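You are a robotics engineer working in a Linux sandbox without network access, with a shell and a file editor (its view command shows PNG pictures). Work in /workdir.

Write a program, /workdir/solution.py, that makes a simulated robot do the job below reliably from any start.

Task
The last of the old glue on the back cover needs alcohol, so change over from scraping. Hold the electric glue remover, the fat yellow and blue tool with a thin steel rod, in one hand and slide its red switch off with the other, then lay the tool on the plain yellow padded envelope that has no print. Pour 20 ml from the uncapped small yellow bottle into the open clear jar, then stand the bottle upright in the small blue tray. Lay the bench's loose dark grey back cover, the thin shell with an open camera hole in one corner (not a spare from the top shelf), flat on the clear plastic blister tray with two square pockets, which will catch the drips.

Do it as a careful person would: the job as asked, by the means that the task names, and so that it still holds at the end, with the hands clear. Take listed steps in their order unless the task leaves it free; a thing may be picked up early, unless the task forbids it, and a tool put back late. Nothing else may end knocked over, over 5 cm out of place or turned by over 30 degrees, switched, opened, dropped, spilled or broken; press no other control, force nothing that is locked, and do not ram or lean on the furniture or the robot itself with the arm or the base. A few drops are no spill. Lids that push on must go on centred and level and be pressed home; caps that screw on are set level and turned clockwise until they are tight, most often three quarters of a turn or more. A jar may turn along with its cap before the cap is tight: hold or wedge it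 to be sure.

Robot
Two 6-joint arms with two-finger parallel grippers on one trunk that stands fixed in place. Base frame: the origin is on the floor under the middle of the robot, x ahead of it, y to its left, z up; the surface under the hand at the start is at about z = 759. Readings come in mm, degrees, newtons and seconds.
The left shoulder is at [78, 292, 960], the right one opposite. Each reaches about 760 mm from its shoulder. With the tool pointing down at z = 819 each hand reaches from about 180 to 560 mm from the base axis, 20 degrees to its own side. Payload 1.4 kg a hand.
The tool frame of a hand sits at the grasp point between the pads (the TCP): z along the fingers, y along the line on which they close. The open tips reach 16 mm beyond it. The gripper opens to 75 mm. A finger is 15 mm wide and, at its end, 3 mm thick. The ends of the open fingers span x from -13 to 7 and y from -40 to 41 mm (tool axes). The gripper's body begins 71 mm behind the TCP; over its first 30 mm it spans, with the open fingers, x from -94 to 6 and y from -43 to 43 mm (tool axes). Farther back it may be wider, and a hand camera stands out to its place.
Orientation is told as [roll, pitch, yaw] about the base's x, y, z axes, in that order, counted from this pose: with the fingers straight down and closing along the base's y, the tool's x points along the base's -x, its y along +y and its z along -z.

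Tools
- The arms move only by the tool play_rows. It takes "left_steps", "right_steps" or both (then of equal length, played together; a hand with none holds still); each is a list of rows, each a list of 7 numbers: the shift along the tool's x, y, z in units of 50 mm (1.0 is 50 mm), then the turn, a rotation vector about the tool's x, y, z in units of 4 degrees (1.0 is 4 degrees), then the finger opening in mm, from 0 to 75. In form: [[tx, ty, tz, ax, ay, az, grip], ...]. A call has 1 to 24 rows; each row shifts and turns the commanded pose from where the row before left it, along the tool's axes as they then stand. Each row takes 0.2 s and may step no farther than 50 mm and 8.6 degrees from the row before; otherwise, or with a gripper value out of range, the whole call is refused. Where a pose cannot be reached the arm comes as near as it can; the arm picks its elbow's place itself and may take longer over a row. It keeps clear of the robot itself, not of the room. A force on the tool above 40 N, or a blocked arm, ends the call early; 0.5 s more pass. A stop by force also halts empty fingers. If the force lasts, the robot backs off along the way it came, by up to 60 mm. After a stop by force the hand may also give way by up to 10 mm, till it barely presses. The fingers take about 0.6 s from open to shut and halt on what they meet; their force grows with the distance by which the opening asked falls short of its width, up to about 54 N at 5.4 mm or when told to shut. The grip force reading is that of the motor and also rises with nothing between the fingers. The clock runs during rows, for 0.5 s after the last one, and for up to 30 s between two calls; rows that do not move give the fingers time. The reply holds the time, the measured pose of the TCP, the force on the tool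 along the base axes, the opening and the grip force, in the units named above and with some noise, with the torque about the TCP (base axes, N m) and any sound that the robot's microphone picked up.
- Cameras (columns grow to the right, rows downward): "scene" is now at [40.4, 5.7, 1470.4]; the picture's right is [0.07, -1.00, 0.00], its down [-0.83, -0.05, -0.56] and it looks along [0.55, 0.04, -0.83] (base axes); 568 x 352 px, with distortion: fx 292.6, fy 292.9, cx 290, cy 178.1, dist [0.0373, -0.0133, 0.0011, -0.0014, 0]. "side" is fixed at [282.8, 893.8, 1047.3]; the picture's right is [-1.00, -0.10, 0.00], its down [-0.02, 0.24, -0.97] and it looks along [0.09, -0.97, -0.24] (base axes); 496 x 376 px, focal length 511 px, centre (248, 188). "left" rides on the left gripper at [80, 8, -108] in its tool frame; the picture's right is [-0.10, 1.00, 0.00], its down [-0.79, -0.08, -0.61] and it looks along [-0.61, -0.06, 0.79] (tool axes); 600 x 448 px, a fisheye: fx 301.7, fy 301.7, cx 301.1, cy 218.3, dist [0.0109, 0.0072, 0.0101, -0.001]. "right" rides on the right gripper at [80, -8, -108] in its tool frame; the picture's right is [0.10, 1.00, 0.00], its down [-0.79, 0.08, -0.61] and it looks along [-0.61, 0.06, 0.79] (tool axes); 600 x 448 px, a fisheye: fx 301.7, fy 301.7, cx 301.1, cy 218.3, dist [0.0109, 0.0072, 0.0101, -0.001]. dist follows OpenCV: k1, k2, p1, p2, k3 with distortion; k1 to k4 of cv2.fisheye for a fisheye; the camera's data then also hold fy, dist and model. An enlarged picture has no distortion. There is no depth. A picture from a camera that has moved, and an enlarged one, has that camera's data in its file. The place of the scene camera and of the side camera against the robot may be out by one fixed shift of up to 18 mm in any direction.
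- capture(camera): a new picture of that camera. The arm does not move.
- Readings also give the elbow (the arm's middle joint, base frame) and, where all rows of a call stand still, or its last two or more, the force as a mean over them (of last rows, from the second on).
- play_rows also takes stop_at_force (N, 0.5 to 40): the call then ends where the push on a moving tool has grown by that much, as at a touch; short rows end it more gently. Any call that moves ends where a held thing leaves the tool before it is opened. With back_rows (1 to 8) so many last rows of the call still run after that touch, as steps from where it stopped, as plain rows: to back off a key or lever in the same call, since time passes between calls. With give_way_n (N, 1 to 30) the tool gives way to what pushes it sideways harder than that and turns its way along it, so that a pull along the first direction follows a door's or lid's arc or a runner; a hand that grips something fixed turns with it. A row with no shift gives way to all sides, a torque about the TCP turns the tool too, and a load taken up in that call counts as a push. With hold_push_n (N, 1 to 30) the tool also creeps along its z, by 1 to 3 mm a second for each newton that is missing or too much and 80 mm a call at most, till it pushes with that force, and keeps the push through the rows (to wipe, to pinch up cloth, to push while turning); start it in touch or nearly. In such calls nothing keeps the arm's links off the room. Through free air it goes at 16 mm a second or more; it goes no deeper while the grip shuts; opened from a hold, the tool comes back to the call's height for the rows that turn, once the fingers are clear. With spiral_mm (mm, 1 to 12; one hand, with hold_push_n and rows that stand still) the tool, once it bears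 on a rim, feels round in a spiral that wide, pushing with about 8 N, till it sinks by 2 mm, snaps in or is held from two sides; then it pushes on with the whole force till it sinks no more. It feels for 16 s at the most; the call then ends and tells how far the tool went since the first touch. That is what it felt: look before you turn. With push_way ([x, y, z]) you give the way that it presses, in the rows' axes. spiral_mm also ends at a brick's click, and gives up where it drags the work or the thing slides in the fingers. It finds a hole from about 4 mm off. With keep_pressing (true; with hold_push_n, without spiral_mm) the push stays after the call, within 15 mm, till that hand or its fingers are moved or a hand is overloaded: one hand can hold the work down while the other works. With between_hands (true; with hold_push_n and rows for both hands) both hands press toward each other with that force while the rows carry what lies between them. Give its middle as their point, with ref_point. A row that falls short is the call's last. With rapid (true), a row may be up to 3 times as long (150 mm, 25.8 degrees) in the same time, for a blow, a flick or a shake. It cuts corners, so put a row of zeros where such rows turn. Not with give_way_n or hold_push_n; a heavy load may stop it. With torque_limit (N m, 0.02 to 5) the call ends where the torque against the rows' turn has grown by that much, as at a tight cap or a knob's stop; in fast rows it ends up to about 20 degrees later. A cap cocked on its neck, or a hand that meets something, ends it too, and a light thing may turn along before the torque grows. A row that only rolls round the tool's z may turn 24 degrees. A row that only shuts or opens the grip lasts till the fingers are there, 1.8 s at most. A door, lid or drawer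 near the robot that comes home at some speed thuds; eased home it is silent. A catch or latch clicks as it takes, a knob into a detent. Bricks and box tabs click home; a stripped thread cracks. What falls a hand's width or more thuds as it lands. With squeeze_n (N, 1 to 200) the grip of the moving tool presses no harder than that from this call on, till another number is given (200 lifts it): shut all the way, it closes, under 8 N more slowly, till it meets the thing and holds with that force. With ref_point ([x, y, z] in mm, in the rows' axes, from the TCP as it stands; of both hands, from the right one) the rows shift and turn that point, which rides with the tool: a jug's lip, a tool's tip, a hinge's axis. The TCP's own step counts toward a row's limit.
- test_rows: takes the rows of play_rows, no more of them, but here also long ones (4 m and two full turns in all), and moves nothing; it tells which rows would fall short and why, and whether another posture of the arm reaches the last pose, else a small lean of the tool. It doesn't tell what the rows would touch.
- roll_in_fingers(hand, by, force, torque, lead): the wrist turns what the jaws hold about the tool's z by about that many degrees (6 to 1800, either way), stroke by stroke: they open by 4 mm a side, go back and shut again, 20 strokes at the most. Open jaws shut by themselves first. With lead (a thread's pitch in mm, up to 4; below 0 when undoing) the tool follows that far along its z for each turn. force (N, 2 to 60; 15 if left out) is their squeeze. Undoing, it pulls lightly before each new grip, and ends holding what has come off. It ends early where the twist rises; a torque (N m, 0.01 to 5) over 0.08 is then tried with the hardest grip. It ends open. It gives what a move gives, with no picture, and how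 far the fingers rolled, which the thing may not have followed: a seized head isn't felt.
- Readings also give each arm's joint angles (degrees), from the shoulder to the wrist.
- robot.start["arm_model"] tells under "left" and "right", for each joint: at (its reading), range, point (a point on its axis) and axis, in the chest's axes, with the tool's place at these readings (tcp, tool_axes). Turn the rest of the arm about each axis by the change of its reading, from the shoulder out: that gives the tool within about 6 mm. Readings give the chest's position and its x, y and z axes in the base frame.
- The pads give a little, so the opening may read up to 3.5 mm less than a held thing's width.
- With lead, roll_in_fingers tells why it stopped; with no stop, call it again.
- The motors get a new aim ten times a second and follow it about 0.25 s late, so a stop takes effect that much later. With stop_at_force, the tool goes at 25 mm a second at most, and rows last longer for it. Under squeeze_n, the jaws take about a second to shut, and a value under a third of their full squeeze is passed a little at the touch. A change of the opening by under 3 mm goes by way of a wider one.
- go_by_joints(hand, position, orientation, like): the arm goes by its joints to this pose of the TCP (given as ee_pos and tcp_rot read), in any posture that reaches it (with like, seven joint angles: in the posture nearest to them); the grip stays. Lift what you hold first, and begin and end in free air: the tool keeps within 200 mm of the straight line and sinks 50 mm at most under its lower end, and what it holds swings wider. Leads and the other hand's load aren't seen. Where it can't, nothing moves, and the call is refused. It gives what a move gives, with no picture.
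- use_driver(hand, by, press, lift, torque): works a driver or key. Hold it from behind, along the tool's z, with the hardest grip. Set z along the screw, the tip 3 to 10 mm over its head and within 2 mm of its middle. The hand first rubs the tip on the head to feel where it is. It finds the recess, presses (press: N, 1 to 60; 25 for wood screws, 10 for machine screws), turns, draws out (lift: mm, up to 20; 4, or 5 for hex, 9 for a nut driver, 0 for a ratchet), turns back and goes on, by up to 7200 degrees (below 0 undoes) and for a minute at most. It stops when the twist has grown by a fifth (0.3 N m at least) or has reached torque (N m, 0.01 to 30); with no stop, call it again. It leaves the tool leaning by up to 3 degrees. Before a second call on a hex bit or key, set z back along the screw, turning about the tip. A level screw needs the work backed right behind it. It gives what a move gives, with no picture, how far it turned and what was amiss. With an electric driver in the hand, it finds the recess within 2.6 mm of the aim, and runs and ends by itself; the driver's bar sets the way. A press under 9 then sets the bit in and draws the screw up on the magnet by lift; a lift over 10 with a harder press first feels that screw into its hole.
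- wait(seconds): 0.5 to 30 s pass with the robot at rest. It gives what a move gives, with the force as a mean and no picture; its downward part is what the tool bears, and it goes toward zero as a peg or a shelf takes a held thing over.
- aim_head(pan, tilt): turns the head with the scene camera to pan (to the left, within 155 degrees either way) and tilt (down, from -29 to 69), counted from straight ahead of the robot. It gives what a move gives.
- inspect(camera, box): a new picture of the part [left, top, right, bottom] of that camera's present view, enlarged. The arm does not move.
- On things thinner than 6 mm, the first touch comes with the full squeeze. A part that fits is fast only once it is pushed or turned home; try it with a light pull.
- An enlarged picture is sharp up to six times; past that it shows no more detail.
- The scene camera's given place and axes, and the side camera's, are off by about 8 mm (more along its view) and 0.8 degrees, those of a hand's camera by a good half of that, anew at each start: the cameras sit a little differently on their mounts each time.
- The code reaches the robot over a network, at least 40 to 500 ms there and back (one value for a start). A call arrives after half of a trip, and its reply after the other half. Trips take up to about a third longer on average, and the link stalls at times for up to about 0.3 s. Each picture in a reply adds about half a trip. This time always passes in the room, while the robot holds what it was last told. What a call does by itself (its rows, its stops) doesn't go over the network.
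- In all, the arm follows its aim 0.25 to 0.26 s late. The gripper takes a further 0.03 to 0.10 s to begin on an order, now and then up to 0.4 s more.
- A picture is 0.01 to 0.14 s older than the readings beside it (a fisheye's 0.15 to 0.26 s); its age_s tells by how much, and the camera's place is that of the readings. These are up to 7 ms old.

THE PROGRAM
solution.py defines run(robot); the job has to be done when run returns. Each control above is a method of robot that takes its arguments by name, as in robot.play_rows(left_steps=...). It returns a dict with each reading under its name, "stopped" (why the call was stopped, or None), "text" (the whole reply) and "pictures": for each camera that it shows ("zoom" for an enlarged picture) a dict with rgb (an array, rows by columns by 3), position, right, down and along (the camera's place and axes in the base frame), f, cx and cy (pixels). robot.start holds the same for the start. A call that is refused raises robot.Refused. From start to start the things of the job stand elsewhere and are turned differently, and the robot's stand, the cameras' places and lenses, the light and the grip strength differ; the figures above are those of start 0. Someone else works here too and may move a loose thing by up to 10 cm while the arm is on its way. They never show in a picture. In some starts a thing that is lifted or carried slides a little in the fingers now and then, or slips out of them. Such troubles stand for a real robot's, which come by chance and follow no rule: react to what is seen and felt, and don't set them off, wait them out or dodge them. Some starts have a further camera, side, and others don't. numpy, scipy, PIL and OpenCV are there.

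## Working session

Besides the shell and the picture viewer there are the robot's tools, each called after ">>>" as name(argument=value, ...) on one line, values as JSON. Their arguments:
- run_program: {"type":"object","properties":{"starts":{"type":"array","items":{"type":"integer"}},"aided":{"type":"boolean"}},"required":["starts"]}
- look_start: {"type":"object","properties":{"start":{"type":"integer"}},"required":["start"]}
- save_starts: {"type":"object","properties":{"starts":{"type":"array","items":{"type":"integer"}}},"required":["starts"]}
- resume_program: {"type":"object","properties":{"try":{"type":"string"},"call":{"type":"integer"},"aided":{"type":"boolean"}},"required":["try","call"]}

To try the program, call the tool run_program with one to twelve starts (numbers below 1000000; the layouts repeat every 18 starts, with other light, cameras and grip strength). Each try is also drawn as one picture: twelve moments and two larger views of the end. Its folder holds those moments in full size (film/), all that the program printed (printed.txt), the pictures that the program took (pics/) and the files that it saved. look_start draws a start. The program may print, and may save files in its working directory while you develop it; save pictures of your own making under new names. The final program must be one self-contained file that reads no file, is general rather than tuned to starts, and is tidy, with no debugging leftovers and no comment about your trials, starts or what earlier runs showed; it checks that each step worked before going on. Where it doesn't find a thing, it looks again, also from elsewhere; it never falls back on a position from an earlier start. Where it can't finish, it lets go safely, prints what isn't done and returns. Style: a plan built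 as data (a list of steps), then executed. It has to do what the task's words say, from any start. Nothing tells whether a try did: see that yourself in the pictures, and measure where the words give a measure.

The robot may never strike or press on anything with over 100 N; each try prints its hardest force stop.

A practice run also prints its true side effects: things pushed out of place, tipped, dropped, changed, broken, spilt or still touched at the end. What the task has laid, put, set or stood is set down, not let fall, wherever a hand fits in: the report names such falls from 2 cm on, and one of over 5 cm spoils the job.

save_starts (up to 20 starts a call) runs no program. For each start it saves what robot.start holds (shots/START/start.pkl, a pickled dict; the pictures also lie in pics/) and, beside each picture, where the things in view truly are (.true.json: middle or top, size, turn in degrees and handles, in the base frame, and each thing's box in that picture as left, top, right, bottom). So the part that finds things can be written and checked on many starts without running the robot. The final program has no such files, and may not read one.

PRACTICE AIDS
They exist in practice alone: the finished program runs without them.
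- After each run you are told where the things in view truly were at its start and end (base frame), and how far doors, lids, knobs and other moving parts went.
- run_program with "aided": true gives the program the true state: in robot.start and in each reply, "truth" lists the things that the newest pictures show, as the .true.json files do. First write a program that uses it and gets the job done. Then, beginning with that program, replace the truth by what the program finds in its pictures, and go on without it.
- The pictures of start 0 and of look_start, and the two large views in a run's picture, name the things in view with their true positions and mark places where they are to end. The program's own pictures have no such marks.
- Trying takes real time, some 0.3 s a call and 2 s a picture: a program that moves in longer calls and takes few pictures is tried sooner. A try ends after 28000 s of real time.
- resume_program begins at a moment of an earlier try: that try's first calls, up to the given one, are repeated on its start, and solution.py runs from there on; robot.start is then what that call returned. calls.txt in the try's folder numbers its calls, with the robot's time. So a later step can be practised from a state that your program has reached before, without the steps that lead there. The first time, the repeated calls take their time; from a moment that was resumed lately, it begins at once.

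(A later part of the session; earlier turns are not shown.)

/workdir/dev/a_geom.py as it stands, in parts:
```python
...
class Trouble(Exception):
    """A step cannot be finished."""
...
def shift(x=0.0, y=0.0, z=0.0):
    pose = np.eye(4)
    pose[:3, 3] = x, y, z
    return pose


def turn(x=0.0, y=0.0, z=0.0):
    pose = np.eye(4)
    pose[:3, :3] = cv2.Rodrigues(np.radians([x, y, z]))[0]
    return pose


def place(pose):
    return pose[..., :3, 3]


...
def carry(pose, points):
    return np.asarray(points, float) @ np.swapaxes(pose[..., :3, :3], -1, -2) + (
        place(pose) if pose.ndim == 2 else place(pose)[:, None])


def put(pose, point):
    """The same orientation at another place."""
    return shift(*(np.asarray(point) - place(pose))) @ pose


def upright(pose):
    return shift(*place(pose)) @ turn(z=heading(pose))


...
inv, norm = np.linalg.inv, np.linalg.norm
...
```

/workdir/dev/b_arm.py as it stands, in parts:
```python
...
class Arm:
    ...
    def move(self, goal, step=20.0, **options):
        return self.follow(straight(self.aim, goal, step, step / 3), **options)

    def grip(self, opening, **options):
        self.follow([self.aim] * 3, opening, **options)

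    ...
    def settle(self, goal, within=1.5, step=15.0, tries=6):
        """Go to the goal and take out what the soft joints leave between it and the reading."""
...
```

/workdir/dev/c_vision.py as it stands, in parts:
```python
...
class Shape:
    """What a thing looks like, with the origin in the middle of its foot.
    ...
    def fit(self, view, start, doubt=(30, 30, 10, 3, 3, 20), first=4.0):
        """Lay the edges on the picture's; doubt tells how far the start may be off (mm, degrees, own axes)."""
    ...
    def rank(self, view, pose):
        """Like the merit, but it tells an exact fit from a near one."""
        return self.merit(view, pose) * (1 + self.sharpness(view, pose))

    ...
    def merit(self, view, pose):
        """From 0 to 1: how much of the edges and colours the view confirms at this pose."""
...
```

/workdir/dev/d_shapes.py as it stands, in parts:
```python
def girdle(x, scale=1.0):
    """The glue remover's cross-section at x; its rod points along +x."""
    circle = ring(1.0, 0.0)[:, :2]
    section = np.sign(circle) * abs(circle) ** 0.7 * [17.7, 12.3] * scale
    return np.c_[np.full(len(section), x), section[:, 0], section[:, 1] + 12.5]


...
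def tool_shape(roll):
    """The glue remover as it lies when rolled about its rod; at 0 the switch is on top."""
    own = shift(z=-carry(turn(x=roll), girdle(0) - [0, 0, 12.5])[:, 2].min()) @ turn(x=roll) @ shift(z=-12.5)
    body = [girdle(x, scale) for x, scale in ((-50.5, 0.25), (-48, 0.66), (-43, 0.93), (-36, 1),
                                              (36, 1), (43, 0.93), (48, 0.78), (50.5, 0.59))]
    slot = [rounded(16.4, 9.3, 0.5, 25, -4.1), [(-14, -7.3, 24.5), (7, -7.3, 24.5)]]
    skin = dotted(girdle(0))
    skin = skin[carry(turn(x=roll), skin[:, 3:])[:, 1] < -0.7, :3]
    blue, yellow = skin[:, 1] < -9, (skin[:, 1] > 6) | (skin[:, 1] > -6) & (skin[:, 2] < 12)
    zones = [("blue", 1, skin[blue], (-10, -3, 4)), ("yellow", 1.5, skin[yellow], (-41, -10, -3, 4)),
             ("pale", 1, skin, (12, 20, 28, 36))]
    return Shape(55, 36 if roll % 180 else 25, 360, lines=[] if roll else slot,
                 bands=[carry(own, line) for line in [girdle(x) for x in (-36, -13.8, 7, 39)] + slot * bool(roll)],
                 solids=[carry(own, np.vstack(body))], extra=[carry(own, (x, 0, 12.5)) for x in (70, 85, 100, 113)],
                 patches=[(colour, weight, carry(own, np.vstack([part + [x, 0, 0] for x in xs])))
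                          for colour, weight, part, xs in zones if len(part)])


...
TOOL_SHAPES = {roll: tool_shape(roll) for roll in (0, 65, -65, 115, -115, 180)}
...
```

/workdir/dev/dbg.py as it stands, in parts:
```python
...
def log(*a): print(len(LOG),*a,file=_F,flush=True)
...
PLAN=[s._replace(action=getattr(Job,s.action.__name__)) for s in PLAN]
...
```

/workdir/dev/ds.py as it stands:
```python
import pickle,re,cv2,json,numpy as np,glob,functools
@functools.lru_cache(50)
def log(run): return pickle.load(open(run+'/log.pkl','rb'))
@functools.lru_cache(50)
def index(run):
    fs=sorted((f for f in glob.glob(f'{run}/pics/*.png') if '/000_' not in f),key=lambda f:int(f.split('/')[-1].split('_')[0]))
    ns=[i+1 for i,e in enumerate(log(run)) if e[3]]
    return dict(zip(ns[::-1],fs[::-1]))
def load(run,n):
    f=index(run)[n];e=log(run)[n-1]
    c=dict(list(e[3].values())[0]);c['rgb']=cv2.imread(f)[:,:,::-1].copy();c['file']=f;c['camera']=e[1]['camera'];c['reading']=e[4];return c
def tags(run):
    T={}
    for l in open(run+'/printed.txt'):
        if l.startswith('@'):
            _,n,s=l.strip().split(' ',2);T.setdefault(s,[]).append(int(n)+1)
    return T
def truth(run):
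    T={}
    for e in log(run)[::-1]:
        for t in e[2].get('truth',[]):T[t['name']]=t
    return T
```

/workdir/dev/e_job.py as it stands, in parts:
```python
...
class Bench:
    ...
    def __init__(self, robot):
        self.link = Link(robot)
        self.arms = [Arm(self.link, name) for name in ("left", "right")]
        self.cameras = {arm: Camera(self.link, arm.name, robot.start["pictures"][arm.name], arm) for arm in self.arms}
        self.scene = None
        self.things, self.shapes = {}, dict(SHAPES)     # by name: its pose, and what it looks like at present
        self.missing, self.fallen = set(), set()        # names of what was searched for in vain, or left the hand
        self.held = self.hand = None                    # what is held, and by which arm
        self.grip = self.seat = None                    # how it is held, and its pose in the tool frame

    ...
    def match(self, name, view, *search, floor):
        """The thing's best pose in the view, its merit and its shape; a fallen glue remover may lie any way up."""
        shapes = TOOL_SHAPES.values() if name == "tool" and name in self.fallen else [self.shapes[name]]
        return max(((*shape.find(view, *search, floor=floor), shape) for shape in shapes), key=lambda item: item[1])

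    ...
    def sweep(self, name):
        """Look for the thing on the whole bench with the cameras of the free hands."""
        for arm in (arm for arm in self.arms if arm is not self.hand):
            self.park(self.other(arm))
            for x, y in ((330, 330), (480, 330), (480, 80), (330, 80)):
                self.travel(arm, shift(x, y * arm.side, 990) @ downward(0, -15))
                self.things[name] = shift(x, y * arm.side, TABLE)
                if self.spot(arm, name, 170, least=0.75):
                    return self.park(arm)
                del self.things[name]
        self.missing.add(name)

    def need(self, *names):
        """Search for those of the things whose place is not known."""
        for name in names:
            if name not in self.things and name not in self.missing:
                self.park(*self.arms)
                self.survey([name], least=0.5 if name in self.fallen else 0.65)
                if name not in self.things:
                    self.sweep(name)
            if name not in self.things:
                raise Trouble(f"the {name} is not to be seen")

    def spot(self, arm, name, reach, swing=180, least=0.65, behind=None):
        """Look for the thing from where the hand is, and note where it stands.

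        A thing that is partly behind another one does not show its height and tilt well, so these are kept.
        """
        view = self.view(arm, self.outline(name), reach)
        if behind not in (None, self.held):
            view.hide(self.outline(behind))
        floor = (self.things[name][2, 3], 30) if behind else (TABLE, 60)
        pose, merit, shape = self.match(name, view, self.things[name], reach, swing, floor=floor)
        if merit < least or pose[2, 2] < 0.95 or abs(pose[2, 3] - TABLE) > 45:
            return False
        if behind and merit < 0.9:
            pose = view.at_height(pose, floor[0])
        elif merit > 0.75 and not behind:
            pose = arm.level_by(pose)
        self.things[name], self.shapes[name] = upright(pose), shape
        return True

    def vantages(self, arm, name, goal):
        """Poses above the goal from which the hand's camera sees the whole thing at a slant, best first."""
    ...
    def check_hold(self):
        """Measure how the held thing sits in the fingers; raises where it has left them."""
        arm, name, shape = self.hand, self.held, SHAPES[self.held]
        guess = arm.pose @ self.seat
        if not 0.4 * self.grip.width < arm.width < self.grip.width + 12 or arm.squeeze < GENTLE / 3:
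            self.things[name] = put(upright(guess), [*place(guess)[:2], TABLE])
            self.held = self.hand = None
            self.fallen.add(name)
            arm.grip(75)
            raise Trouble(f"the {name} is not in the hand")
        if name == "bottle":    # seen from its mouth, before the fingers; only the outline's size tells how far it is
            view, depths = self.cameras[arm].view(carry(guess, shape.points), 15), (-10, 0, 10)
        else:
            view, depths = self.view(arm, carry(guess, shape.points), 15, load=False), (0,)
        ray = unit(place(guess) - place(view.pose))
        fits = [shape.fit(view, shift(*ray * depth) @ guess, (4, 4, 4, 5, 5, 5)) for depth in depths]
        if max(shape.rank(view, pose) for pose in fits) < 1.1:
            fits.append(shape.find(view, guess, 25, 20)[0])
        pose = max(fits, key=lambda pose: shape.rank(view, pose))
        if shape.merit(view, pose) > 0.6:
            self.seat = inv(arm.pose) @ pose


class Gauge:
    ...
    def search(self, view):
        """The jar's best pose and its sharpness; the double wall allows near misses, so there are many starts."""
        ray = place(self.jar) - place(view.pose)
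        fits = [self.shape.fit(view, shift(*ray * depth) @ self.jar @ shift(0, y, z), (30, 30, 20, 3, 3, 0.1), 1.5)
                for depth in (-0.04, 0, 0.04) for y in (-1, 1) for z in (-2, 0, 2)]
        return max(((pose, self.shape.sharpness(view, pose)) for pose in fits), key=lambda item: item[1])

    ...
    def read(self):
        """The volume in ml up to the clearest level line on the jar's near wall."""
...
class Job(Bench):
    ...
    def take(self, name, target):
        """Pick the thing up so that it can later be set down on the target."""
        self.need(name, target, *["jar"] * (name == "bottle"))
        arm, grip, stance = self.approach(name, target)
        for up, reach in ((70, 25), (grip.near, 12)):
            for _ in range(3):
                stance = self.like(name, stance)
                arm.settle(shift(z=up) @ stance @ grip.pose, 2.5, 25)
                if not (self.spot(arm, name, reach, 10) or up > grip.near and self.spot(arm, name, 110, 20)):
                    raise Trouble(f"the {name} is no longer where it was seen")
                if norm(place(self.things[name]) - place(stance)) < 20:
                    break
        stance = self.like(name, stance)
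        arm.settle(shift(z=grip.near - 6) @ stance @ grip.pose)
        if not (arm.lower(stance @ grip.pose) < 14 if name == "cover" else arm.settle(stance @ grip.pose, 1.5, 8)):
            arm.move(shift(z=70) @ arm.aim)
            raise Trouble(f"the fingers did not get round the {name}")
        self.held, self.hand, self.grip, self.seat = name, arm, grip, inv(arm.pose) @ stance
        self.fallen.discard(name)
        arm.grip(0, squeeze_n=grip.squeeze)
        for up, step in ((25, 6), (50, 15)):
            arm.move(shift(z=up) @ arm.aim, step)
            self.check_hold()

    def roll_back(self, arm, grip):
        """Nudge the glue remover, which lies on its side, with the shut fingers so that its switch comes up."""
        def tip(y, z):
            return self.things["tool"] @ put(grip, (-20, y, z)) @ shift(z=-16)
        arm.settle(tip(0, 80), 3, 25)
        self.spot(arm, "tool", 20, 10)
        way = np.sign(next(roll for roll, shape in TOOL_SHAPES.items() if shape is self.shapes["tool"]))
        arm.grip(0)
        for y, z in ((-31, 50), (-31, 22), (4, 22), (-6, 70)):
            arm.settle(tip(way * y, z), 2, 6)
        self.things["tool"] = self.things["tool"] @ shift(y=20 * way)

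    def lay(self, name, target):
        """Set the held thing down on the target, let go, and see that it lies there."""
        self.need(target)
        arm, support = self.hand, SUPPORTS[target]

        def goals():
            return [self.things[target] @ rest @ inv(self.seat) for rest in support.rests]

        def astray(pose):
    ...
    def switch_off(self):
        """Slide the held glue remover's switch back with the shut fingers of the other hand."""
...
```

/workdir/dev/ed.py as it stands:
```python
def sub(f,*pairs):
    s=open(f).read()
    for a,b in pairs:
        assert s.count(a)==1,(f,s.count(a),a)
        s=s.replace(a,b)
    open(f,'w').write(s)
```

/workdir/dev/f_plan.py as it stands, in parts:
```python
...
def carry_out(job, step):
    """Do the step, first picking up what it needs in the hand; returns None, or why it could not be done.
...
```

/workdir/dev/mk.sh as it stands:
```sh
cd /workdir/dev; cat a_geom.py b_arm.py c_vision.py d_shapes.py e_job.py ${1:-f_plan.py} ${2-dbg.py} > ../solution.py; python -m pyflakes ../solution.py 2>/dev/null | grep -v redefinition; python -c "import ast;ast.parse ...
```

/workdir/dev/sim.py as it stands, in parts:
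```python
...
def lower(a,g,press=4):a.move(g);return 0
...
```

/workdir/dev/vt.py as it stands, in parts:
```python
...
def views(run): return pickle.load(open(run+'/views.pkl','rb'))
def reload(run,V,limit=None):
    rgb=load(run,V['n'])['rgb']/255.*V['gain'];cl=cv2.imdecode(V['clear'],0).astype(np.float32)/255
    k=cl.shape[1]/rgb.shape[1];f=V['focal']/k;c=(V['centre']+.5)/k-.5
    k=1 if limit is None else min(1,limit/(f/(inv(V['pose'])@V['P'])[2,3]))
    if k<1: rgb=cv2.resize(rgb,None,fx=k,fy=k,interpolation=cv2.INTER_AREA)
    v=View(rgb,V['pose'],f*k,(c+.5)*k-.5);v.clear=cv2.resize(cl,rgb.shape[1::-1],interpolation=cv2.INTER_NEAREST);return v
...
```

View /tmp/m.png

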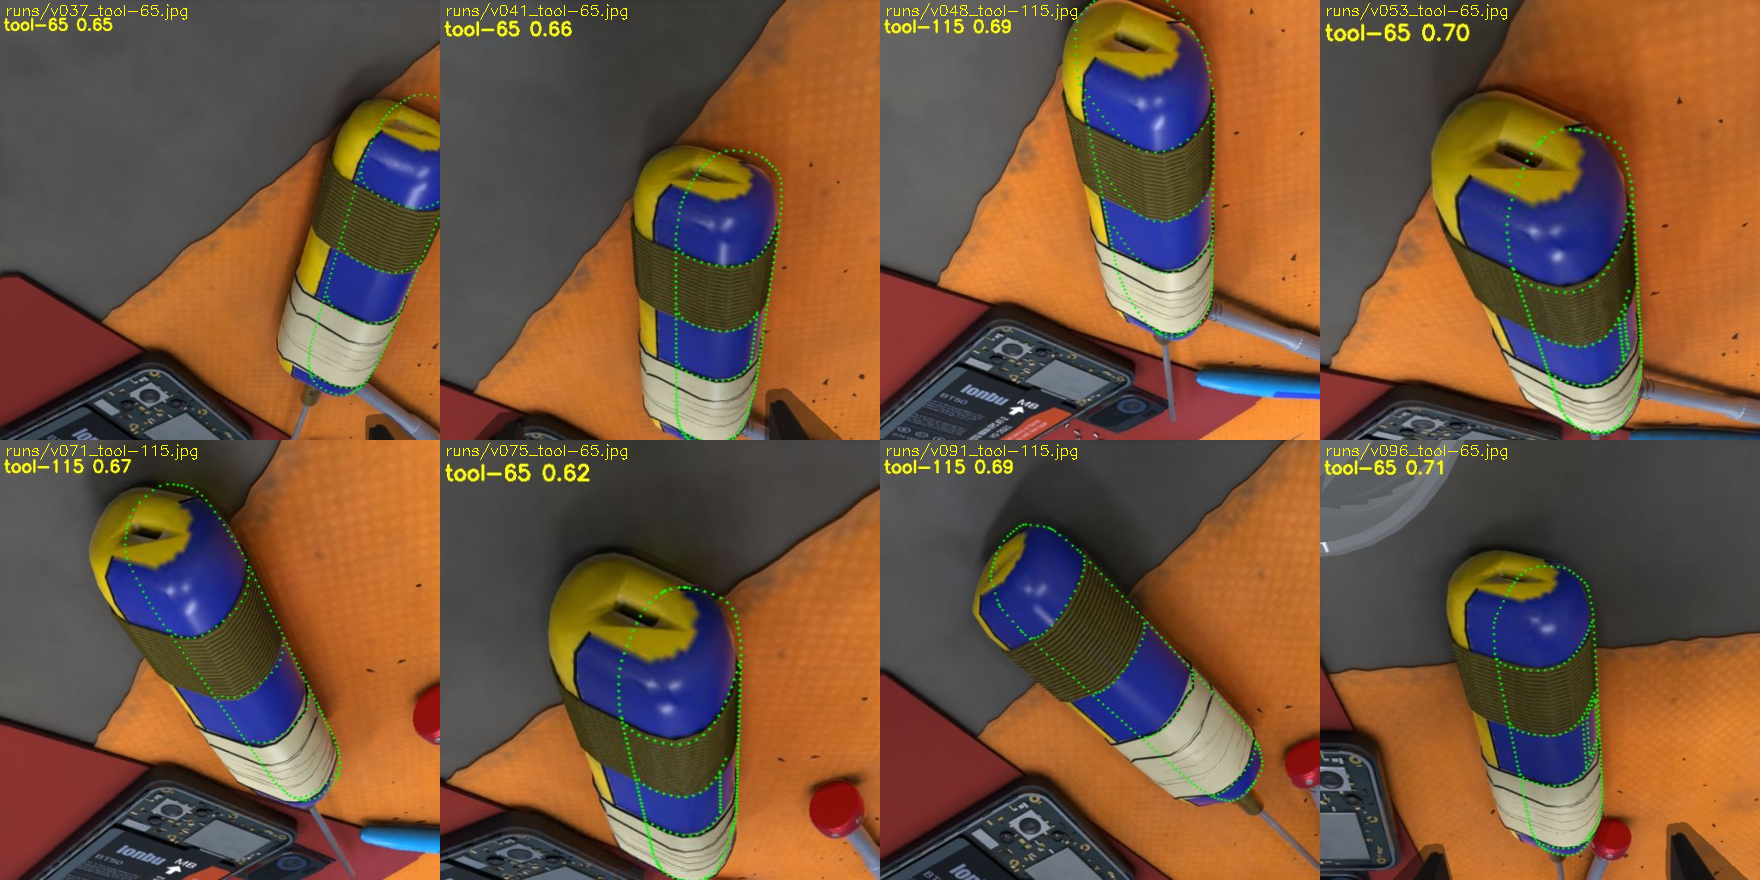

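```bash
cd /workdir/dev; grep -n "TOOL_SHAPES" *.py | grep -v "_v[0-9]" | cut -c1-170; sed -n '/^def girdle/,/^def tool_shape/p' d_shapes.py; ls x_*.py; cat x_drop.py 2>/dev/null | head -40
cat > t72.py <<'E'
from vt import *
run='/workdir/runs/'+sys.argv[1];S={r:tool_shape(r) for r in range(-170,181,10)};seen=set()
for v in views(run):
    if v['name'].startswith('tool') and v['n'] in eval(sys.argv[2]) and v['n'] not in seen:
        seen.add(v['n']);b=max((u for u in views(run) if u['n']==v['n'] and u['name'].startswith('tool')),key=lambda u:u['m']);w=reload(run,b);o=[]
        for r,s in S.items():
            P=max((s.fit(w,upright(b['P'])@shift(0,y,z),(30,30,10,1,3,20)) for y in(-6,0,6) for z in (0,)),key=lambda P:s.rank(w,P));o.append((s.rank(w,P),r,s.merit(w,P),P[2,3]))
        print(v['n'],b['name'],'%.2f'%b['m'],' '.join('%d:%.2f/%.2f(z%.0f)'%(r,k,m,z) for k,r,m,z in sorted(o)[::-1][:5]),flush=True)
E
timeout 500 python t72.py 029_start97 "(37,41,48,53,71,75,91,96,111)"
```

```text
d_shapes.py:49:TOOL_SHAPES = {roll: tool_shape(roll) for roll in (0, 65, -65, 115, -115, 180)}
d_shapes.py:66:    "tool": TOOL_SHAPES[0],
dbg.py:20:def _name(s): return next((k for k,v in [*SHAPES.items(),*(('tool%d'%r,t) for r,t in TOOL_SHAPES.items())] if v is s),'jar' if s.height==64 else 'fingers')
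dbg_roll.py:20:def _name(s): return next((k for k,v in [*SHAPES.items(),*(('tool%d'%r,t) for r,t in TOOL_SHAPES.items())] if v is s),'jar' if s.height==64 else 'fingers')
e_job.py:181:        shapes = TOOL_SHAPES.values() if name == "tool" and name in self.fallen else [self.shapes[name]]
e_job.py:417:        way = np.sign(next(roll for roll, shape in TOOL_SHAPES.items() if shape is self.shapes["tool"]))
t16.py:6:        for q,S in TOOL_SHAPES.items():
t16.py:9:        if V['n']>30:ims.append(draw(v,TOOL_SHAPES[q],P))
def girdle(x, scale=1.0):
    """The glue remover's cross-section at x; its rod points along +x."""
    circle = ring(1.0, 0.0)[:, :2]
    section = np.sign(circle) * abs(circle) ** 0.7 * [17.7, 12.3] * scale
    return np.c_[np.full(len(section), x), section[:, 0], section[:, 1] + 12.5]


def fingertips(opening):
    """The outline of both fingers as the hand's own camera sees it, tool frame."""
    inner = np.array([(-35.6, 0, -22), (-26.4, 0, -6), (-20.4, 0, 3), (-14, 0, 10), (-8.6, 0, 16), (-6, 0, 17),
                      (-1.5, 0, 17)])
    outer = np.array([(6, 0.9, 11.3), (6, 2.4, 6.3), (6, 4.3, -5), (6, 6, -14.3), (6, 13.3, -31.7)])
    return Shape(0, 0, 0, lines=[(line + [0, opening / 2, 0]) * [1, s, 1] for line in (inner, outer) for s in (-1, 1)])


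def front_arc(radius, z):
    """The part of a ring that faces +x."""
    angles = np.radians(np.arange(-70, 71, 5))
    return np.c_[radius * np.cos(angles), radius * np.sin(angles), np.full(len(angles), z)]


def jar_shape(line):
    """The clear jar, with one more line that shows in it."""
    wall = [ring(27.6, 0), ring(30, 3.5), ring(30, 46), ring(27.9, 53), ring(27.9, 64)]
    return Shape(30, 64, 0, lines=[ring(27.9, 64), ring(25.8, 64), line], solids=[np.vstack(wall)])


def tool_shape(roll):
x_probe.py
x_roll.py
37 tool-65 0.65 -160:1.01/0.60(z772) -50:0.99/0.70(z766) -150:0.99/0.57(z770) -120:0.98/0.66(z758) -60:0.98/0.67(z762)
41 tool-65 0.66 -150:1.04/0.59(z780) -160:0.99/0.58(z781) -60:0.99/0.67(z761) -140:0.96/0.55(z779) -70:0.96/0.64(z762)
48 tool-65 0.70 -150:1.14/0.62(z771) -120:1.11/0.70(z770) -70:1.10/0.71(z749) -160:1.08/0.62(z770) -80:1.05/0.68(z754)
53 tool-65 0.70 -70:1.05/0.70(z751) -80:1.04/0.69(z753) -60:0.95/0.67(z748) -140:0.92/0.54(z769) -90:0.91/0.63(z752)
71 tool-115 0.67 -150:1.16/0.64(z772) -90:1.11/0.73(z748) -160:1.01/0.58(z766) -100:1.01/0.66(z758) -80:1.00/0.68(z748)
75 tool-65 0.62 -70:0.90/0.62(z753) -120:0.87/0.59(z762) -80:0.83/0.57(z753) -60:0.82/0.59(z754) -140:0.73/0.46(z767)
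91 tool-115 0.69 -100:1.14/0.73(z758) -150:1.06/0.60(z769) -160:1.06/0.60(z766) -110:1.04/0.69(z761) -120:1.04/0.69(z762)
96 tool-65 0.71 -70:1.10/0.71(z749) -80:1.06/0.68(z753) -60:1.00/0.69(z745) -90:0.94/0.63(z753) -100:0.91/0.60(z758)
111 tool-115 0.67 -160:1.14/0.64(z766) -90:1.13/0.71(z746) -150:1.10/0.61(z770) -120:1.03/0.67(z763) -110:0.99/0.66(z758)
```

```bash
cd /workdir/dev; cp d_shapes.py d_shapes_v19.py; python - <<'E'
from ed import sub
sub('d_shapes.py',('''    blue, yellow = skin[:, 1] < -9, (skin[:, 1] > 6) | (skin[:, 1] > -6) & (skin[:, 2] < 12)
''','''    blue, yellow = skin[:, 1] < np.where(skin[:, 2] < 12, 2, -9), skin[:, 1] > 7
'''))
E
timeout 500 python t72.py 029_start97 "(37,41,48,53,71,75,91,96,111,130,160,200,260,300,400)"; cat x_roll.py; diff dbg.py dbg_roll.py | head -20; head -c 600 ../runs/029_start97/calls.txt | head -3; grep -n "^3[3-6]" ../runs/029_start97/calls.txt | head -5 | cut -c1-150
```

```text
37 tool-65 0.65 -150:1.68/0.96(z770) -140:1.62/0.95(z767) -160:1.40/0.83(z772) -130:1.24/0.77(z768) -50:0.99/0.70(z766)
41 tool-65 0.66 -150:1.72/0.97(z780) -140:1.68/0.97(z779) -160:1.37/0.80(z781) -130:1.25/0.78(z781) -170:1.02/0.62(z781)
48 tool-65 0.70 -150:1.83/0.99(z771) -140:1.77/0.99(z772) -160:1.42/0.82(z770) -130:1.29/0.79(z770) -120:1.11/0.70(z770)
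53 tool-65 0.70 -140:1.61/0.94(z769) -130:1.29/0.81(z767) -70:1.05/0.70(z751) -80:1.04/0.69(z753) -60:0.95/0.67(z748)
71 tool-115 0.67 -150:1.81/0.99(z772) -140:1.61/0.93(z772) -130:1.21/0.77(z769) -160:1.19/0.69(z766) -90:1.11/0.73(z748)
75 tool-65 0.62 -140:1.27/0.80(z767) -130:1.24/0.77(z769) -70:0.90/0.62(z753) -120:0.87/0.59(z762) -80:0.83/0.57(z753)
91 tool-115 0.69 -150:1.69/0.95(z769) -140:1.40/0.84(z767) -160:1.31/0.74(z766) -100:1.14/0.73(z758) -130:1.10/0.72(z762)
96 tool-65 0.71 -140:1.40/0.85(z759) -130:1.19/0.74(z763) -70:1.10/0.71(z749) -80:1.06/0.68(z753) -60:1.00/0.69(z745)
111 tool-115 0.67 -150:1.67/0.92(z770) -140:1.49/0.88(z765) -160:1.48/0.83(z766) -130:1.19/0.76(z766) -170:1.16/0.66(z762)
200 tool115 0.73 180:1.49/0.86(z765) 110:1.20/0.77(z730) 100:1.15/0.72(z730) -170:1.11/0.70(z761) 170:1.09/0.71(z750)

# test only: lay the glue remover on its side once, as a slip might leave it
_ch=Job.check_hold;_done=[]
def _c(j):
    if j.held=='tool' and not _done:
        _done.append(1);a=j.hand;k=int(abs(j.link.robot.start['left_joint angles'][0]*10+j.link.robot.start['right_joint angles'][1]*10))%4
        ang=(42,-42,55,-55)[k];print('rolled',ang)
        a.move(shift(z=25)@a.aim);T=a.aim@j.seat@shift(z=12.5);a.move(T@turn(x=ang)@inv(T)@a.aim,10);a.grip(75);a.move(shift(z=30)@T@inv(T@turn(x=ang))@a.aim,10)
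    _ch(j)
Job.check_hold=_c
PLAN=PLAN[:3]+PLAN[-1:]
2c2
< import sys, pickle, time, traceback, inspect as _i
---
> import pickle, time, traceback, inspect as _i
26c26
<     who=[f.function for f in _i.stack(0)[2:9] if f.function not in('match','<genexpr>','w','<lambda>')]
---
>     who=[f.function for f in _i.stack(0)[2:9] if f.function not in('match','<genexpr>','w')]
31c31
<     if not _in[0] and sys._getframe(1).f_code.co_name!='rank':_save(s,view,P,m)
---
>     if not _in[0]:_save(s,view,P,m)
47d46
<             if not isinstance(e,Trouble):log(traceback.format_exc())
85c84,95
<         log('end cpu %.0f wall %.0f'%(time.process_time(),time.time()-_T0));pickle.dump(LOG,open('log.pkl','wb'));pickle.dump(VIEWS,open('views.pkl','wb'))
---
>         print('ml %.1f'%getattr(_J[0],'last',-1),'calls',len(LOG));log('end cpu %.0f wall %.0f'%(time.process_time(),time.time()-_T0));pickle.dump(LOG,open('log.pkl','wb'));pickle.dump(VIEWS,open('views.pkl','wb'))
> 
> # test only: lay the glue remover on its side once, as a slip might leave it
1 1.8 s play_rows
2 3.9 s play_rows
3 4.0 s inspect
33:33 67.1 s inspect
34:34 69.6 s play_rows
35:35 71.2 s play_rows
36:36 72.9 s play_rows
330:330 1217.2 s inspect
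```

```bash
cd /workdir/dev; cp e_job.py e_job_v20.py; python - <<'E'
from ed import sub
s=open('e_job.py').read()
old=s[s.index('    def roll_back'):s.index('    def lay(')]
sub('d_shapes.py',('for roll in (0, 65, -65, 115, -115, 180)}','for roll in range(-150, 181, 30)}'))
sub('e_job.py',(old,'''    def roll_back(self, arm, grip):
        """Roll the glue remover, which does not lie with its switch up, a good part of the way under a fingertip."""
        def tip(y, z):
            return self.things["tool"] @ put(grip, (-20, way * y, self.shapes["tool"].height + z)) @ shift(z=-16)
        way = np.sign(next(roll for roll, shape in TOOL_SHAPES.items() if shape is self.shapes["tool"]))
        for up in (50, 25):
            arm.settle(tip(0, up), 2.5, 25)
            self.spot(arm, "tool", 20, 10)
        arm.grip(0)
        arm.settle(tip(-2, 14))
        arm.lower(tip(-2, 0), 5)
        for _ in range(10):
            arm.move(tip(5, -0.7) @ inv(tip(0, 0)) @ arm.aim, 2.5)
            if way * place(inv(self.things["tool"]) @ arm.pose)[1] > 30:
                break
        arm.move(shift(z=55) @ arm.aim, 10)
        self.things["tool"] = self.things["tool"] @ shift(y=20 * way)
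        self.upset.add("tool")

'''),
('''        self.missing, self.fallen = set(), set()        # names of what was searched for in vain, or left the hand
''','''        self.missing, self.upset = set(), set()         # names of what was searched for in vain, or may have rolled
'''),
('''a fallen glue remover may lie any way up."""
        shapes = TOOL_SHAPES.values() if name == "tool" and name in self.fallen else''','''an upset glue remover may lie any way up."""
        shapes = TOOL_SHAPES.values() if name == "tool" and name in self.upset else'''),
('least=0.5 if name in self.fallen else 0.65','least=0.62'),
('''        self.things[name], self.shapes[name] = upright(pose), shape
''','''        self.things[name], self.shapes[name] = upright(pose), shape
        if merit > 0.85:
            self.upset.discard(name)
'''),
('''        del self.things[name]
        raise Trouble(f"the {name} is not where it was seen")
''','''        del self.things[name]
        self.upset.add(name)
        raise Trouble(f"the {name} is not where it was seen")
'''),
('self.fallen.add(name)','self.upset.add(name)'),
('''        self.fallen.discard(name)
''',''''''))
sub('d_shapes.py',('''    return Shape(55, 36 if roll % 180 else 25, 360, lines=[] if roll else slot,
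''','''    return Shape(55, carry(own, girdle(0))[:, 2].max(), 360, lines=[] if roll else slot,
'''))
E
cat > x_res.py <<'E'

# test only: resume after a drop of the tool
def run(robot):
    robot.start['pictures']={c:robot.capture(camera=c)['pictures'][c] for c in('left','right')}
    job=Job(robot);job.upset.add('tool')
    for step in PLAN[:3]+PLAN[-1:]:
        reason=carry_out(job,step)
        if reason:print(f"Not done: {step.text} ({reason})");break
ATTEMPTS=2
E
cat f_plan.py x_res.py > x_main.py; sh mk.sh x_main.py dbg.py; awk 'length>120{print FILENAME":"FNR}' d_shapes.py e_job.py; python -c "
from vt import *
print({r:round(s.height,1) for r,s in TOOL_SHAPES.items()},[len(s.patches) for s in TOOL_SHAPES.values()])"
```

```text
{-150: np.float64(30.7), -120: np.float64(35.4), -90: np.float64(35.3), -60: np.float64(35.4), -30: np.float64(30.7), 0: np.float64(24.6), 30: np.float64(30.7), 60: np.float64(35.4), 90: np.float64(35.3), 120: np.float64(35.4), 150: np.float64(30.7), 180: np.float64(24.6)} [3, 2, 2, 2, 3, 3, 3, 2, 2, 2, 3, 3]
```

>>> resume_program(try="029_start97", call=35)

```text
start 97: the program ran to its end; ended at 261 s after 102 calls; force stops 0; side effects: none; picture: runs/030_start97/film.png
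truly, at the start (base frame, mm): electric glue remover middle [633.0, 229.0, 772.0], turned -38.0 degrees; wide padded envelope middle [422.0, 407.0, 761.0], turned -51.0 degrees; yellow needle bottle middle [352.0, 24.0, 806.0], turned -68.0 degrees; alcohol jar middle [516.0, 210.0, 791.0], turned -64.0 degrees; screw tray middle [362.0, 143.0, 765.0], turned 140.0 degrees; phone back cover middle [350.0, -132.0, 760.0], turned -75.0 degrees; two-pocket blister tray middle [503.0, -211.0, 761.0], turned -8.0 degrees; charging cable middle [635.0, -301.0, 762.0]; replacement screen middle [708.0, -157.0, 761.0], turned -29.0 degrees; clamping rubber band middle [745.0, -245.0, 766.0]; rubber-banded phone middle [745.0, -245.0, 766.0], turned -24.0 degrees; glue tube cap middle [780.0, -380.0, 773.0], turned -90.0 degrees; charging plug middle [646.0, 1.0, 767.0], turned -9.0 degrees; charging board middle [702.0, -45.0, 761.0], turned -94.0 degrees; needle cap middle [550.0, 500.0, 783.0], turned -90.0 degrees; SIM card middle [712.0, -20.0, 762.0], turned -82.0 degrees
truly, at the end (base frame, mm): electric glue remover middle [420.0, 401.0, 774.0], turned 39.0 degrees; glue remover switch middle [414.0, 397.0, 789.0], slid to 0.0 (shut 0.0, open 6.0); wide padded envelope middle [422.0, 407.0, 760.0], turned -51.0 degrees; yellow needle bottle middle [352.0, 24.0, 806.0], turned -68.0 degrees; alcohol jar middle [516.0, 210.0, 791.0], turned -64.0 degrees; screw tray middle [362.0, 143.0, 765.0], turned 140.0 degrees; phone back cover middle [350.0, -132.0, 760.0], turned -75.0 degrees; two-pocket blister tray middle [503.0, -211.0, 761.0], turned -8.0 degrees; glue remover rod middle [480.0, 450.0, 775.0], turned to 1125390.2 degrees (shut 0.0, open 360.0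); needle cap middle [550.0, 500.0, 783.0], turned -90.0 degrees; jar lid middle [550.0, 600.0, 765.0], turned -90.0 degrees
truly, parts that move: screwdriver swivel turns from 0 (shut) to 360 (open) degrees: 0 at the start, 0 to 0 on the way, 0 at the end; glue remover rod turns from 0 (shut) to 360 (open) degrees: 266279 at the start, 266279 to 1.12539e+06 on the way, 1.12539e+06 at the end; glue remover switch slides from 0 (shut) to 6 (open) mm: 6 at the start, -0 to 6 on the way, 0 at the end; charging port slides from 0 (shut) to 0 (open) mm: -0 at the start, -0 to -0 on the way, -0 at the end
```

```bash
cd /workdir/dev; cat > t73.py <<'E'
import sys,re
for r in sys.argv[1:]:
    best={};out=[]
    for l in open('/workdir/runs/%s/log.txt'%r):
        w=l.split()
        if len(w)>4 and w[1]=='see' and w[2].startswith('tool') and w[3] in('spot','survey'):
            t='%s %s %s %s y%s'%(w[0],w[2][4:] or 0,w[4],re.search(r'\[(.*?)\]',l)[1].split()[:2],re.search(r'yaw (\S+)',l)[1])
            if out and out[-1][0]==w[0]:out[-1]=max(out[-1],(w[0],float(w[4]),t))
            else:out.append((w[0],float(w[4]),t))
        elif len(w)>2 and (w[1]=='!!' or w[1]=='#' or w[1]=='>>' and w[2] in('roll_back','switch_off') or w[1]=='lowered'):out.append(('',0,' '.join(w[1:4] if w[1]=='>>' else w[1:])[:70]))
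        if len(w)>2 and w[2]=='switch_off':break
    print(r,' | '.join(o[2] for o in out).replace("'",''))
E
python t73.py 030_start97; grep "mv l roll_back" ../runs/030_start97/log.txt | cut -c1-125 | head -14
```

```text
030_start97 12 0 0.81 [616.6, 227.6] y-36.6 | 14 0 0.99 [627.9, 234.2] y-39.3 | 18 0 0.99 [624.1, 233.7] y-39.3 | 21 0 0.95 [623.7, 234.4] y-38.9 | >> switch_off []
```

```bash
cd /workdir/dev; python - <<'E'
s=open('e_job.py').read()
body=s[s.index('    def roll_back'):s.index('    def lay(')].replace('way = np.sign','way = -np.sign').replace('def roll_back','def roll_away')
open('x_roll2.py','w').write('''
# test only: lay the glue remover on its side once and roll it on, as a slip might leave it
class X:
'''+body+'''
_ch=Job.check_hold;_rb=Job.roll_back;_S={}
def _c(j):
    if j.held=='tool' and not _S:
        a=j.hand;k=int(abs(j.link.robot.start['left_joint angles'][0]*10+j.link.robot.start['right_joint angles'][1]*10))%6
        ang,_S['n']=((42,0),(-42,0),(50,1),(-50,1),(50,2),(-50,2))[k];print('rolled',ang,_S)
        a.move(shift(z=25)@a.aim);T=a.aim@j.seat@shift(z=12.5);a.move(T@turn(x=ang)@inv(T)@a.aim,10);a.grip(75);a.move(shift(z=30)@T@inv(T@turn(x=ang))@a.aim,10)
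    _ch(j)
def roll_back(j,*a):
    _S['n']-=1
    (X.roll_away if _S['n']>=0 else _rb)(j,*a)
Job.check_hold=_c;Job.roll_back=roll_back;Job.switch_off=lambda j:None;Job.switch_off.__name__='switch_off'
PLAN=[PLAN[0],PLAN[1]._replace(action=Job.switch_off)]+PLAN[-1:];ATTEMPTS=3
''')
E
cat f_plan.py x_roll2.py > x_main.py; sh mk.sh x_main.py dbg.py
```

```text
(no output)
```

>>> run_program(starts=[97,92,95,99])

```text
start 97: the program ran to its end; ended at 553 s after 248 calls; force stops 0; side effects: glue remover tipped; picture: runs/031_start97/film.png
truly, at the start (base frame, mm): electric glue remover middle [633.0, 229.0, 772.0], turned -38.0 degrees; wide padded envelope middle [422.0, 407.0, 761.0], turned -51.0 degrees; yellow needle bottle middle [352.0, 24.0, 806.0], turned -68.0 degrees; alcohol jar middle [516.0, 210.0, 791.0], turned -64.0 degrees; screw tray middle [362.0, 143.0, 765.0], turned 140.0 degrees; phone back cover middle [350.0, -132.0, 760.0], turned -75.0 degrees; two-pocket blister tray middle [503.0, -211.0, 761.0], turned -8.0 degrees; charging cable middle [635.0, -301.0, 762.0]; replacement screen middle [708.0, -157.0, 761.0], turned -29.0 degrees; clamping rubber band middle [745.0, -245.0, 766.0]; rubber-banded phone middle [745.0, -245.0, 766.0], turned -24.0 degrees; glue tube cap middle [780.0, -380.0, 773.0], turned -90.0 degrees; charging plug middle [646.0, 1.0, 767.0], turned -9.0 degrees; charging board middle [702.0, -45.0, 761.0], turned -94.0 degrees; needle cap middle [550.0, 500.0, 783.0], turned -90.0 degrees; SIM card middle [712.0, -20.0, 762.0], turned -82.0 degrees
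truly, at the end (base frame, mm): electric glue remover middle [585.0, 183.0, 775.0], turned -18.0 degrees; wide padded envelope middle [422.0, 407.0, 761.0], turned -51.0 degrees; yellow needle bottle middle [352.0, 24.0, 806.0], turned -68.0 degrees; alcohol jar middle [500.0, 184.0, 791.0], turned -56.0 degrees; screw tray middle [362.0, 143.0, 765.0], turned 140.0 degrees; phone back cover middle [350.0, -132.0, 760.0], turned -75.0 degrees; two-pocket blister tray middle [503.0, -211.0, 761.0], turned -8.0 degrees; needle cap middle [550.0, 500.0, 783.0], turned -90.0 degrees; jar lid middle [550.0, 600.0, 765.0], turned -90.0 degrees
truly, parts that move: glue remover switch slides from 0 (shut) to 6 (open) mm: 6 at the start, 6 to 6 on the way, 6 at the end; screwdriver swivel turns from 0 (shut) to 360 (open) degrees: 0 at the start, 0 to 0 on the way, 0 at the end; glue remover rod turns from 0 (shut) to 360 (open) degrees: 267573 at the start, 267573 to 2.21865e+06 on the way, 2.21865e+06 at the end; charging port slides from 0 (shut) to 0 (open) mm: -0 at the start, -0 to -0 on the way, -0 at the end
rolled -50 {'n': 1}
32 take the tool is not in the hand
50 take the tool is not in the hand
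247 take the tool does not lie ready to be taken
Not done: slide the glue remover's switch off (the tool does not lie ready to be taken)

start 92: the program ran to its end; ended at 150 s after 67 calls; force stops 0; side effects: none; picture: runs/031_start92/film.png
truly, at the start (base frame, mm): electric glue remover middle [583.0, 179.0, 772.0], turned -38.0 degrees; glue remover switch middle [582.0, 179.0, 787.0], slid to 6.0 (shut 0.0, open 6.0); wide padded envelope middle [360.0, 312.0, 761.0], turned -32.0 degrees; yellow needle bottle middle [357.0, -78.0, 806.0], turned -57.0 degrees; alcohol jar middle [413.0, 49.0, 791.0], turned -117.0 degrees; screw tray middle [277.0, 31.0, 765.0], turned 13.0 degrees; phone back cover middle [305.0, -244.0, 760.0], turned -28.0 degrees; two-pocket blister tray middle [451.0, -220.0, 761.0], turned 178.0 degrees; needle cap middle [500.0, 450.0, 783.0], turned -90.0 degrees; charging cable middle [585.0, -351.0, 762.0]; jar lid middle [500.0, 550.0, 765.0], turned -90.0 degrees; screwdriver swivel middle [642.0, 169.0, 768.0], turned to 0.0 degrees (shut 0.0, open 360.0); replacement screen middle [658.0, -207.0, 761.0], turned -29.0 degrees; glue remover rod middle [644.0, 131.0, 773.0], turned to 41972.1 degrees (shut 0.0, open 360.0); clamping rubber band middle [695.0, -295.0, 766.0]; rubber-banded phone middle [695.0, -295.0, 766.0], turned -24.0 degrees
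truly, at the end (base frame, mm): electric glue remover middle [589.0, 172.0, 772.0], turned -35.0 degrees; glue remover switch middle [588.0, 173.0, 787.0], slid to 6.0 (shut 0.0, open 6.0); wide padded envelope middle [360.0, 312.0, 761.0], turned -32.0 degrees; yellow needle bottle middle [357.0, -78.0, 806.0], turned -57.0 degrees; alcohol jar middle [413.0, 49.0, 791.0], turned -117.0 degrees; screw tray middle [277.0, 31.0, 765.0], turned 13.0 degrees; phone back cover middle [305.0, -244.0, 760.0], turned -28.0 degrees; two-pocket blister tray middle [451.0, -220.0, 761.0], turned 178.0 degrees; needle cap middle [500.0, 450.0, 783.0], turned -90.0 degrees; jar lid middle [500.0, 550.0, 765.0], turned -90.0 degrees; charging cable middle [585.0, -351.0, 762.0]
truly, parts that move: glue remover switch slides from 0 (shut) to 6 (open) mm: 6 at the start, 5.9 to 6 on the way, 6 at the end; screwdriver swivel turns from 0 (shut) to 360 (open) degrees: 0 at the start, 0 to 0 on the way, 0 at the end; glue remover rod turns from 0 (shut) to 360 (open) degrees: 41972.1 at the start, 41972.1 to 831574 on the way, 831574 at the end
rolled -42 {'n': 0}
37 take the tool is not in the hand

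start 95: the program ran to its end; ended at 229 s after 93 calls; force stops 0; side effects: driver silver was pushed out of place; picture: runs/031_start95/film.png
truly, at the start (base frame, mm): electric glue remover middle [533.0, 179.0, 772.0], turned -38.0 degrees; glue remover switch middle [532.0, 179.0, 787.0], slid to 6.0 (shut 0.0, open 6.0); wide padded envelope middle [410.0, 338.0, 761.0], turned -59.0 degrees; yellow needle bottle middle [325.0, -120.0, 806.0], turned -22.0 degrees; alcohol jar middle [389.0, -3.0, 791.0], turned 6.0 degrees; screw tray middle [281.0, 7.0, 765.0], turned 104.0 degrees; phone back cover middle [256.0, -235.0, 760.0], turned 169.0 degrees; two-pocket blister tray middle [400.0, -277.0, 761.0], turned 168.0 degrees; charging cable middle [535.0, -351.0, 762.0]; needle cap middle [450.0, 450.0, 783.0], turned -90.0 degrees; replacement screen middle [608.0, -207.0, 761.0], turned -29.0 degrees; screwdriver swivel middle [592.0, 169.0, 768.0], turned to 0.0 degrees (shut 0.0, open 360.0); clamping rubber band middle [645.0, -295.0, 766.0]; rubber-banded phone middle [645.0, -295.0, 766.0], turned -24.0 degrees; jar lid middle [450.0, 550.0, 765.0], turned -90.0 degrees; glue remover rod middle [594.0, 131.0, 773.0], turned to 42996.6 degrees (shut 0.0, open 360.0)
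truly, at the end (base frame, mm): electric glue remover middle [539.0, 192.0, 772.0], turned -33.0 degrees; glue remover switch middle [538.0, 193.0, 787.0], slid to 6.0 (shut 0.0, open 6.0); wide padded envelope middle [410.0, 338.0, 761.0], turned -59.0 degrees; yellow needle bottle middle [325.0, -120.0, 806.0], turned -22.0 degrees; alcohol jar middle [389.0, -3.0, 791.0], turned 6.0 degrees; screw tray middle [281.0, 7.0, 765.0], turned 104.0 degrees; phone back cover middle [256.0, -235.0, 760.0], turned 169.0 degrees; two-pocket blister tray middle [400.0, -277.0, 761.0], turned 168.0 degrees; needle cap middle [450.0, 450.0, 783.0], turned -90.0 degrees; jar lid middle [450.0, 550.0, 765.0], turned -90.0 degrees; charging cable middle [535.0, -351.0, 762.0]; solder reel middle [622.0, 600.0, 771.0], turned -90.0 degrees
truly, parts that move: glue remover switch slides from 0 (shut) to 6 (open) mm: 6 at the start, 6 to 6 on the way, 6 at the end; screwdriver swivel turns from 0 (shut) to 360 (open) degrees: 0 at the start, -0.1 to 3.2 on the way, -0.1 at the end; glue remover rod turns from 0 (shut) to 360 (open) degrees: 42996.6 at the start, 42996.6 to 1.25701e+06 on the way, 1.25701e+06 at the end
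rolled 42 {'n': 0}
32 take the tool is not in the hand

start 99: the program ran to its end; ended at 162 s after 77 calls; force stops 0; side effects: none; picture: runs/031_start99/film.png
truly, at the start (base frame, mm): electric glue remover middle [683.0, 79.0, 772.0], turned -38.0 degrees; wide padded envelope middle [460.0, 213.0, 761.0], turned -100.0 degrees; yellow needle bottle middle [502.0, -18.0, 806.0], turned 50.0 degrees; alcohol jar middle [445.0, 62.0, 791.0], turned 2.0 degrees; screw tray middle [408.0, -36.0, 765.0], turned -106.0 degrees; phone back cover middle [414.0, -352.0, 760.0], turned -43.0 degrees; two-pocket blister tray middle [579.0, -328.0, 761.0], turned -6.0 degrees; charging cable middle [686.0, -451.0, 764.0]; charging plug middle [696.0, -149.0, 767.0], turned -9.0 degrees; replacement screen middle [758.0, -307.0, 761.0], turned -29.0 degrees; charging board middle [752.0, -195.0, 761.0], turned -94.0 degrees; opened phone middle [711.0, -52.0, 766.0], turned -9.0 degrees; red silicone mat top [788.0, -75.0, 762.0], turned -90.0 degrees; jar lid middle [600.0, 450.0, 765.0], turned -90.0 degrees; clamping rubber band middle [795.0, -395.0, 766.0]; rubber-banded phone middle [795.0, -395.0, 766.0], turned -24.0 degrees
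truly, at the end (base frame, mm): electric glue remover middle [693.0, 86.0, 772.0], turned -43.0 degrees; glue remover switch middle [692.0, 87.0, 787.0], slid to 6.0 (shut 0.0, open 6.0); wide padded envelope middle [460.0, 213.0, 761.0], turned -100.0 degrees; yellow needle bottle middle [502.0, -18.0, 806.0], turned 50.0 degrees; alcohol jar middle [445.0, 62.0, 791.0], turned 2.0 degrees; screw tray middle [408.0, -36.0, 765.0], turned -106.0 degrees; phone back cover middle [414.0, -352.0, 760.0], turned -43.0 degrees; two-pocket blister tray middle [579.0, -328.0, 761.0], turned -6.0 degrees; jar lid middle [600.0, 450.0, 765.0], turned -90.0 degrees; needle cap middle [600.0, 350.0, 783.0], turned -90.0 degrees
truly, parts that move: glue remover switch slides from 0 (shut) to 6 (open) mm: 6 at the start, 6 to 6 on the way, 6 at the end; screwdriver swivel turns from 0 (shut) to 360 (open) degrees: 0 at the start, 0 to 0 on the way, 0 at the end; glue remover rod turns from 0 (shut) to 360 (open) degrees: 273396 at the start, 273396 to 903126 on the way, 903126 at the end
rolled 50 {'n': 2}
39 take the tool is not in the hand
```

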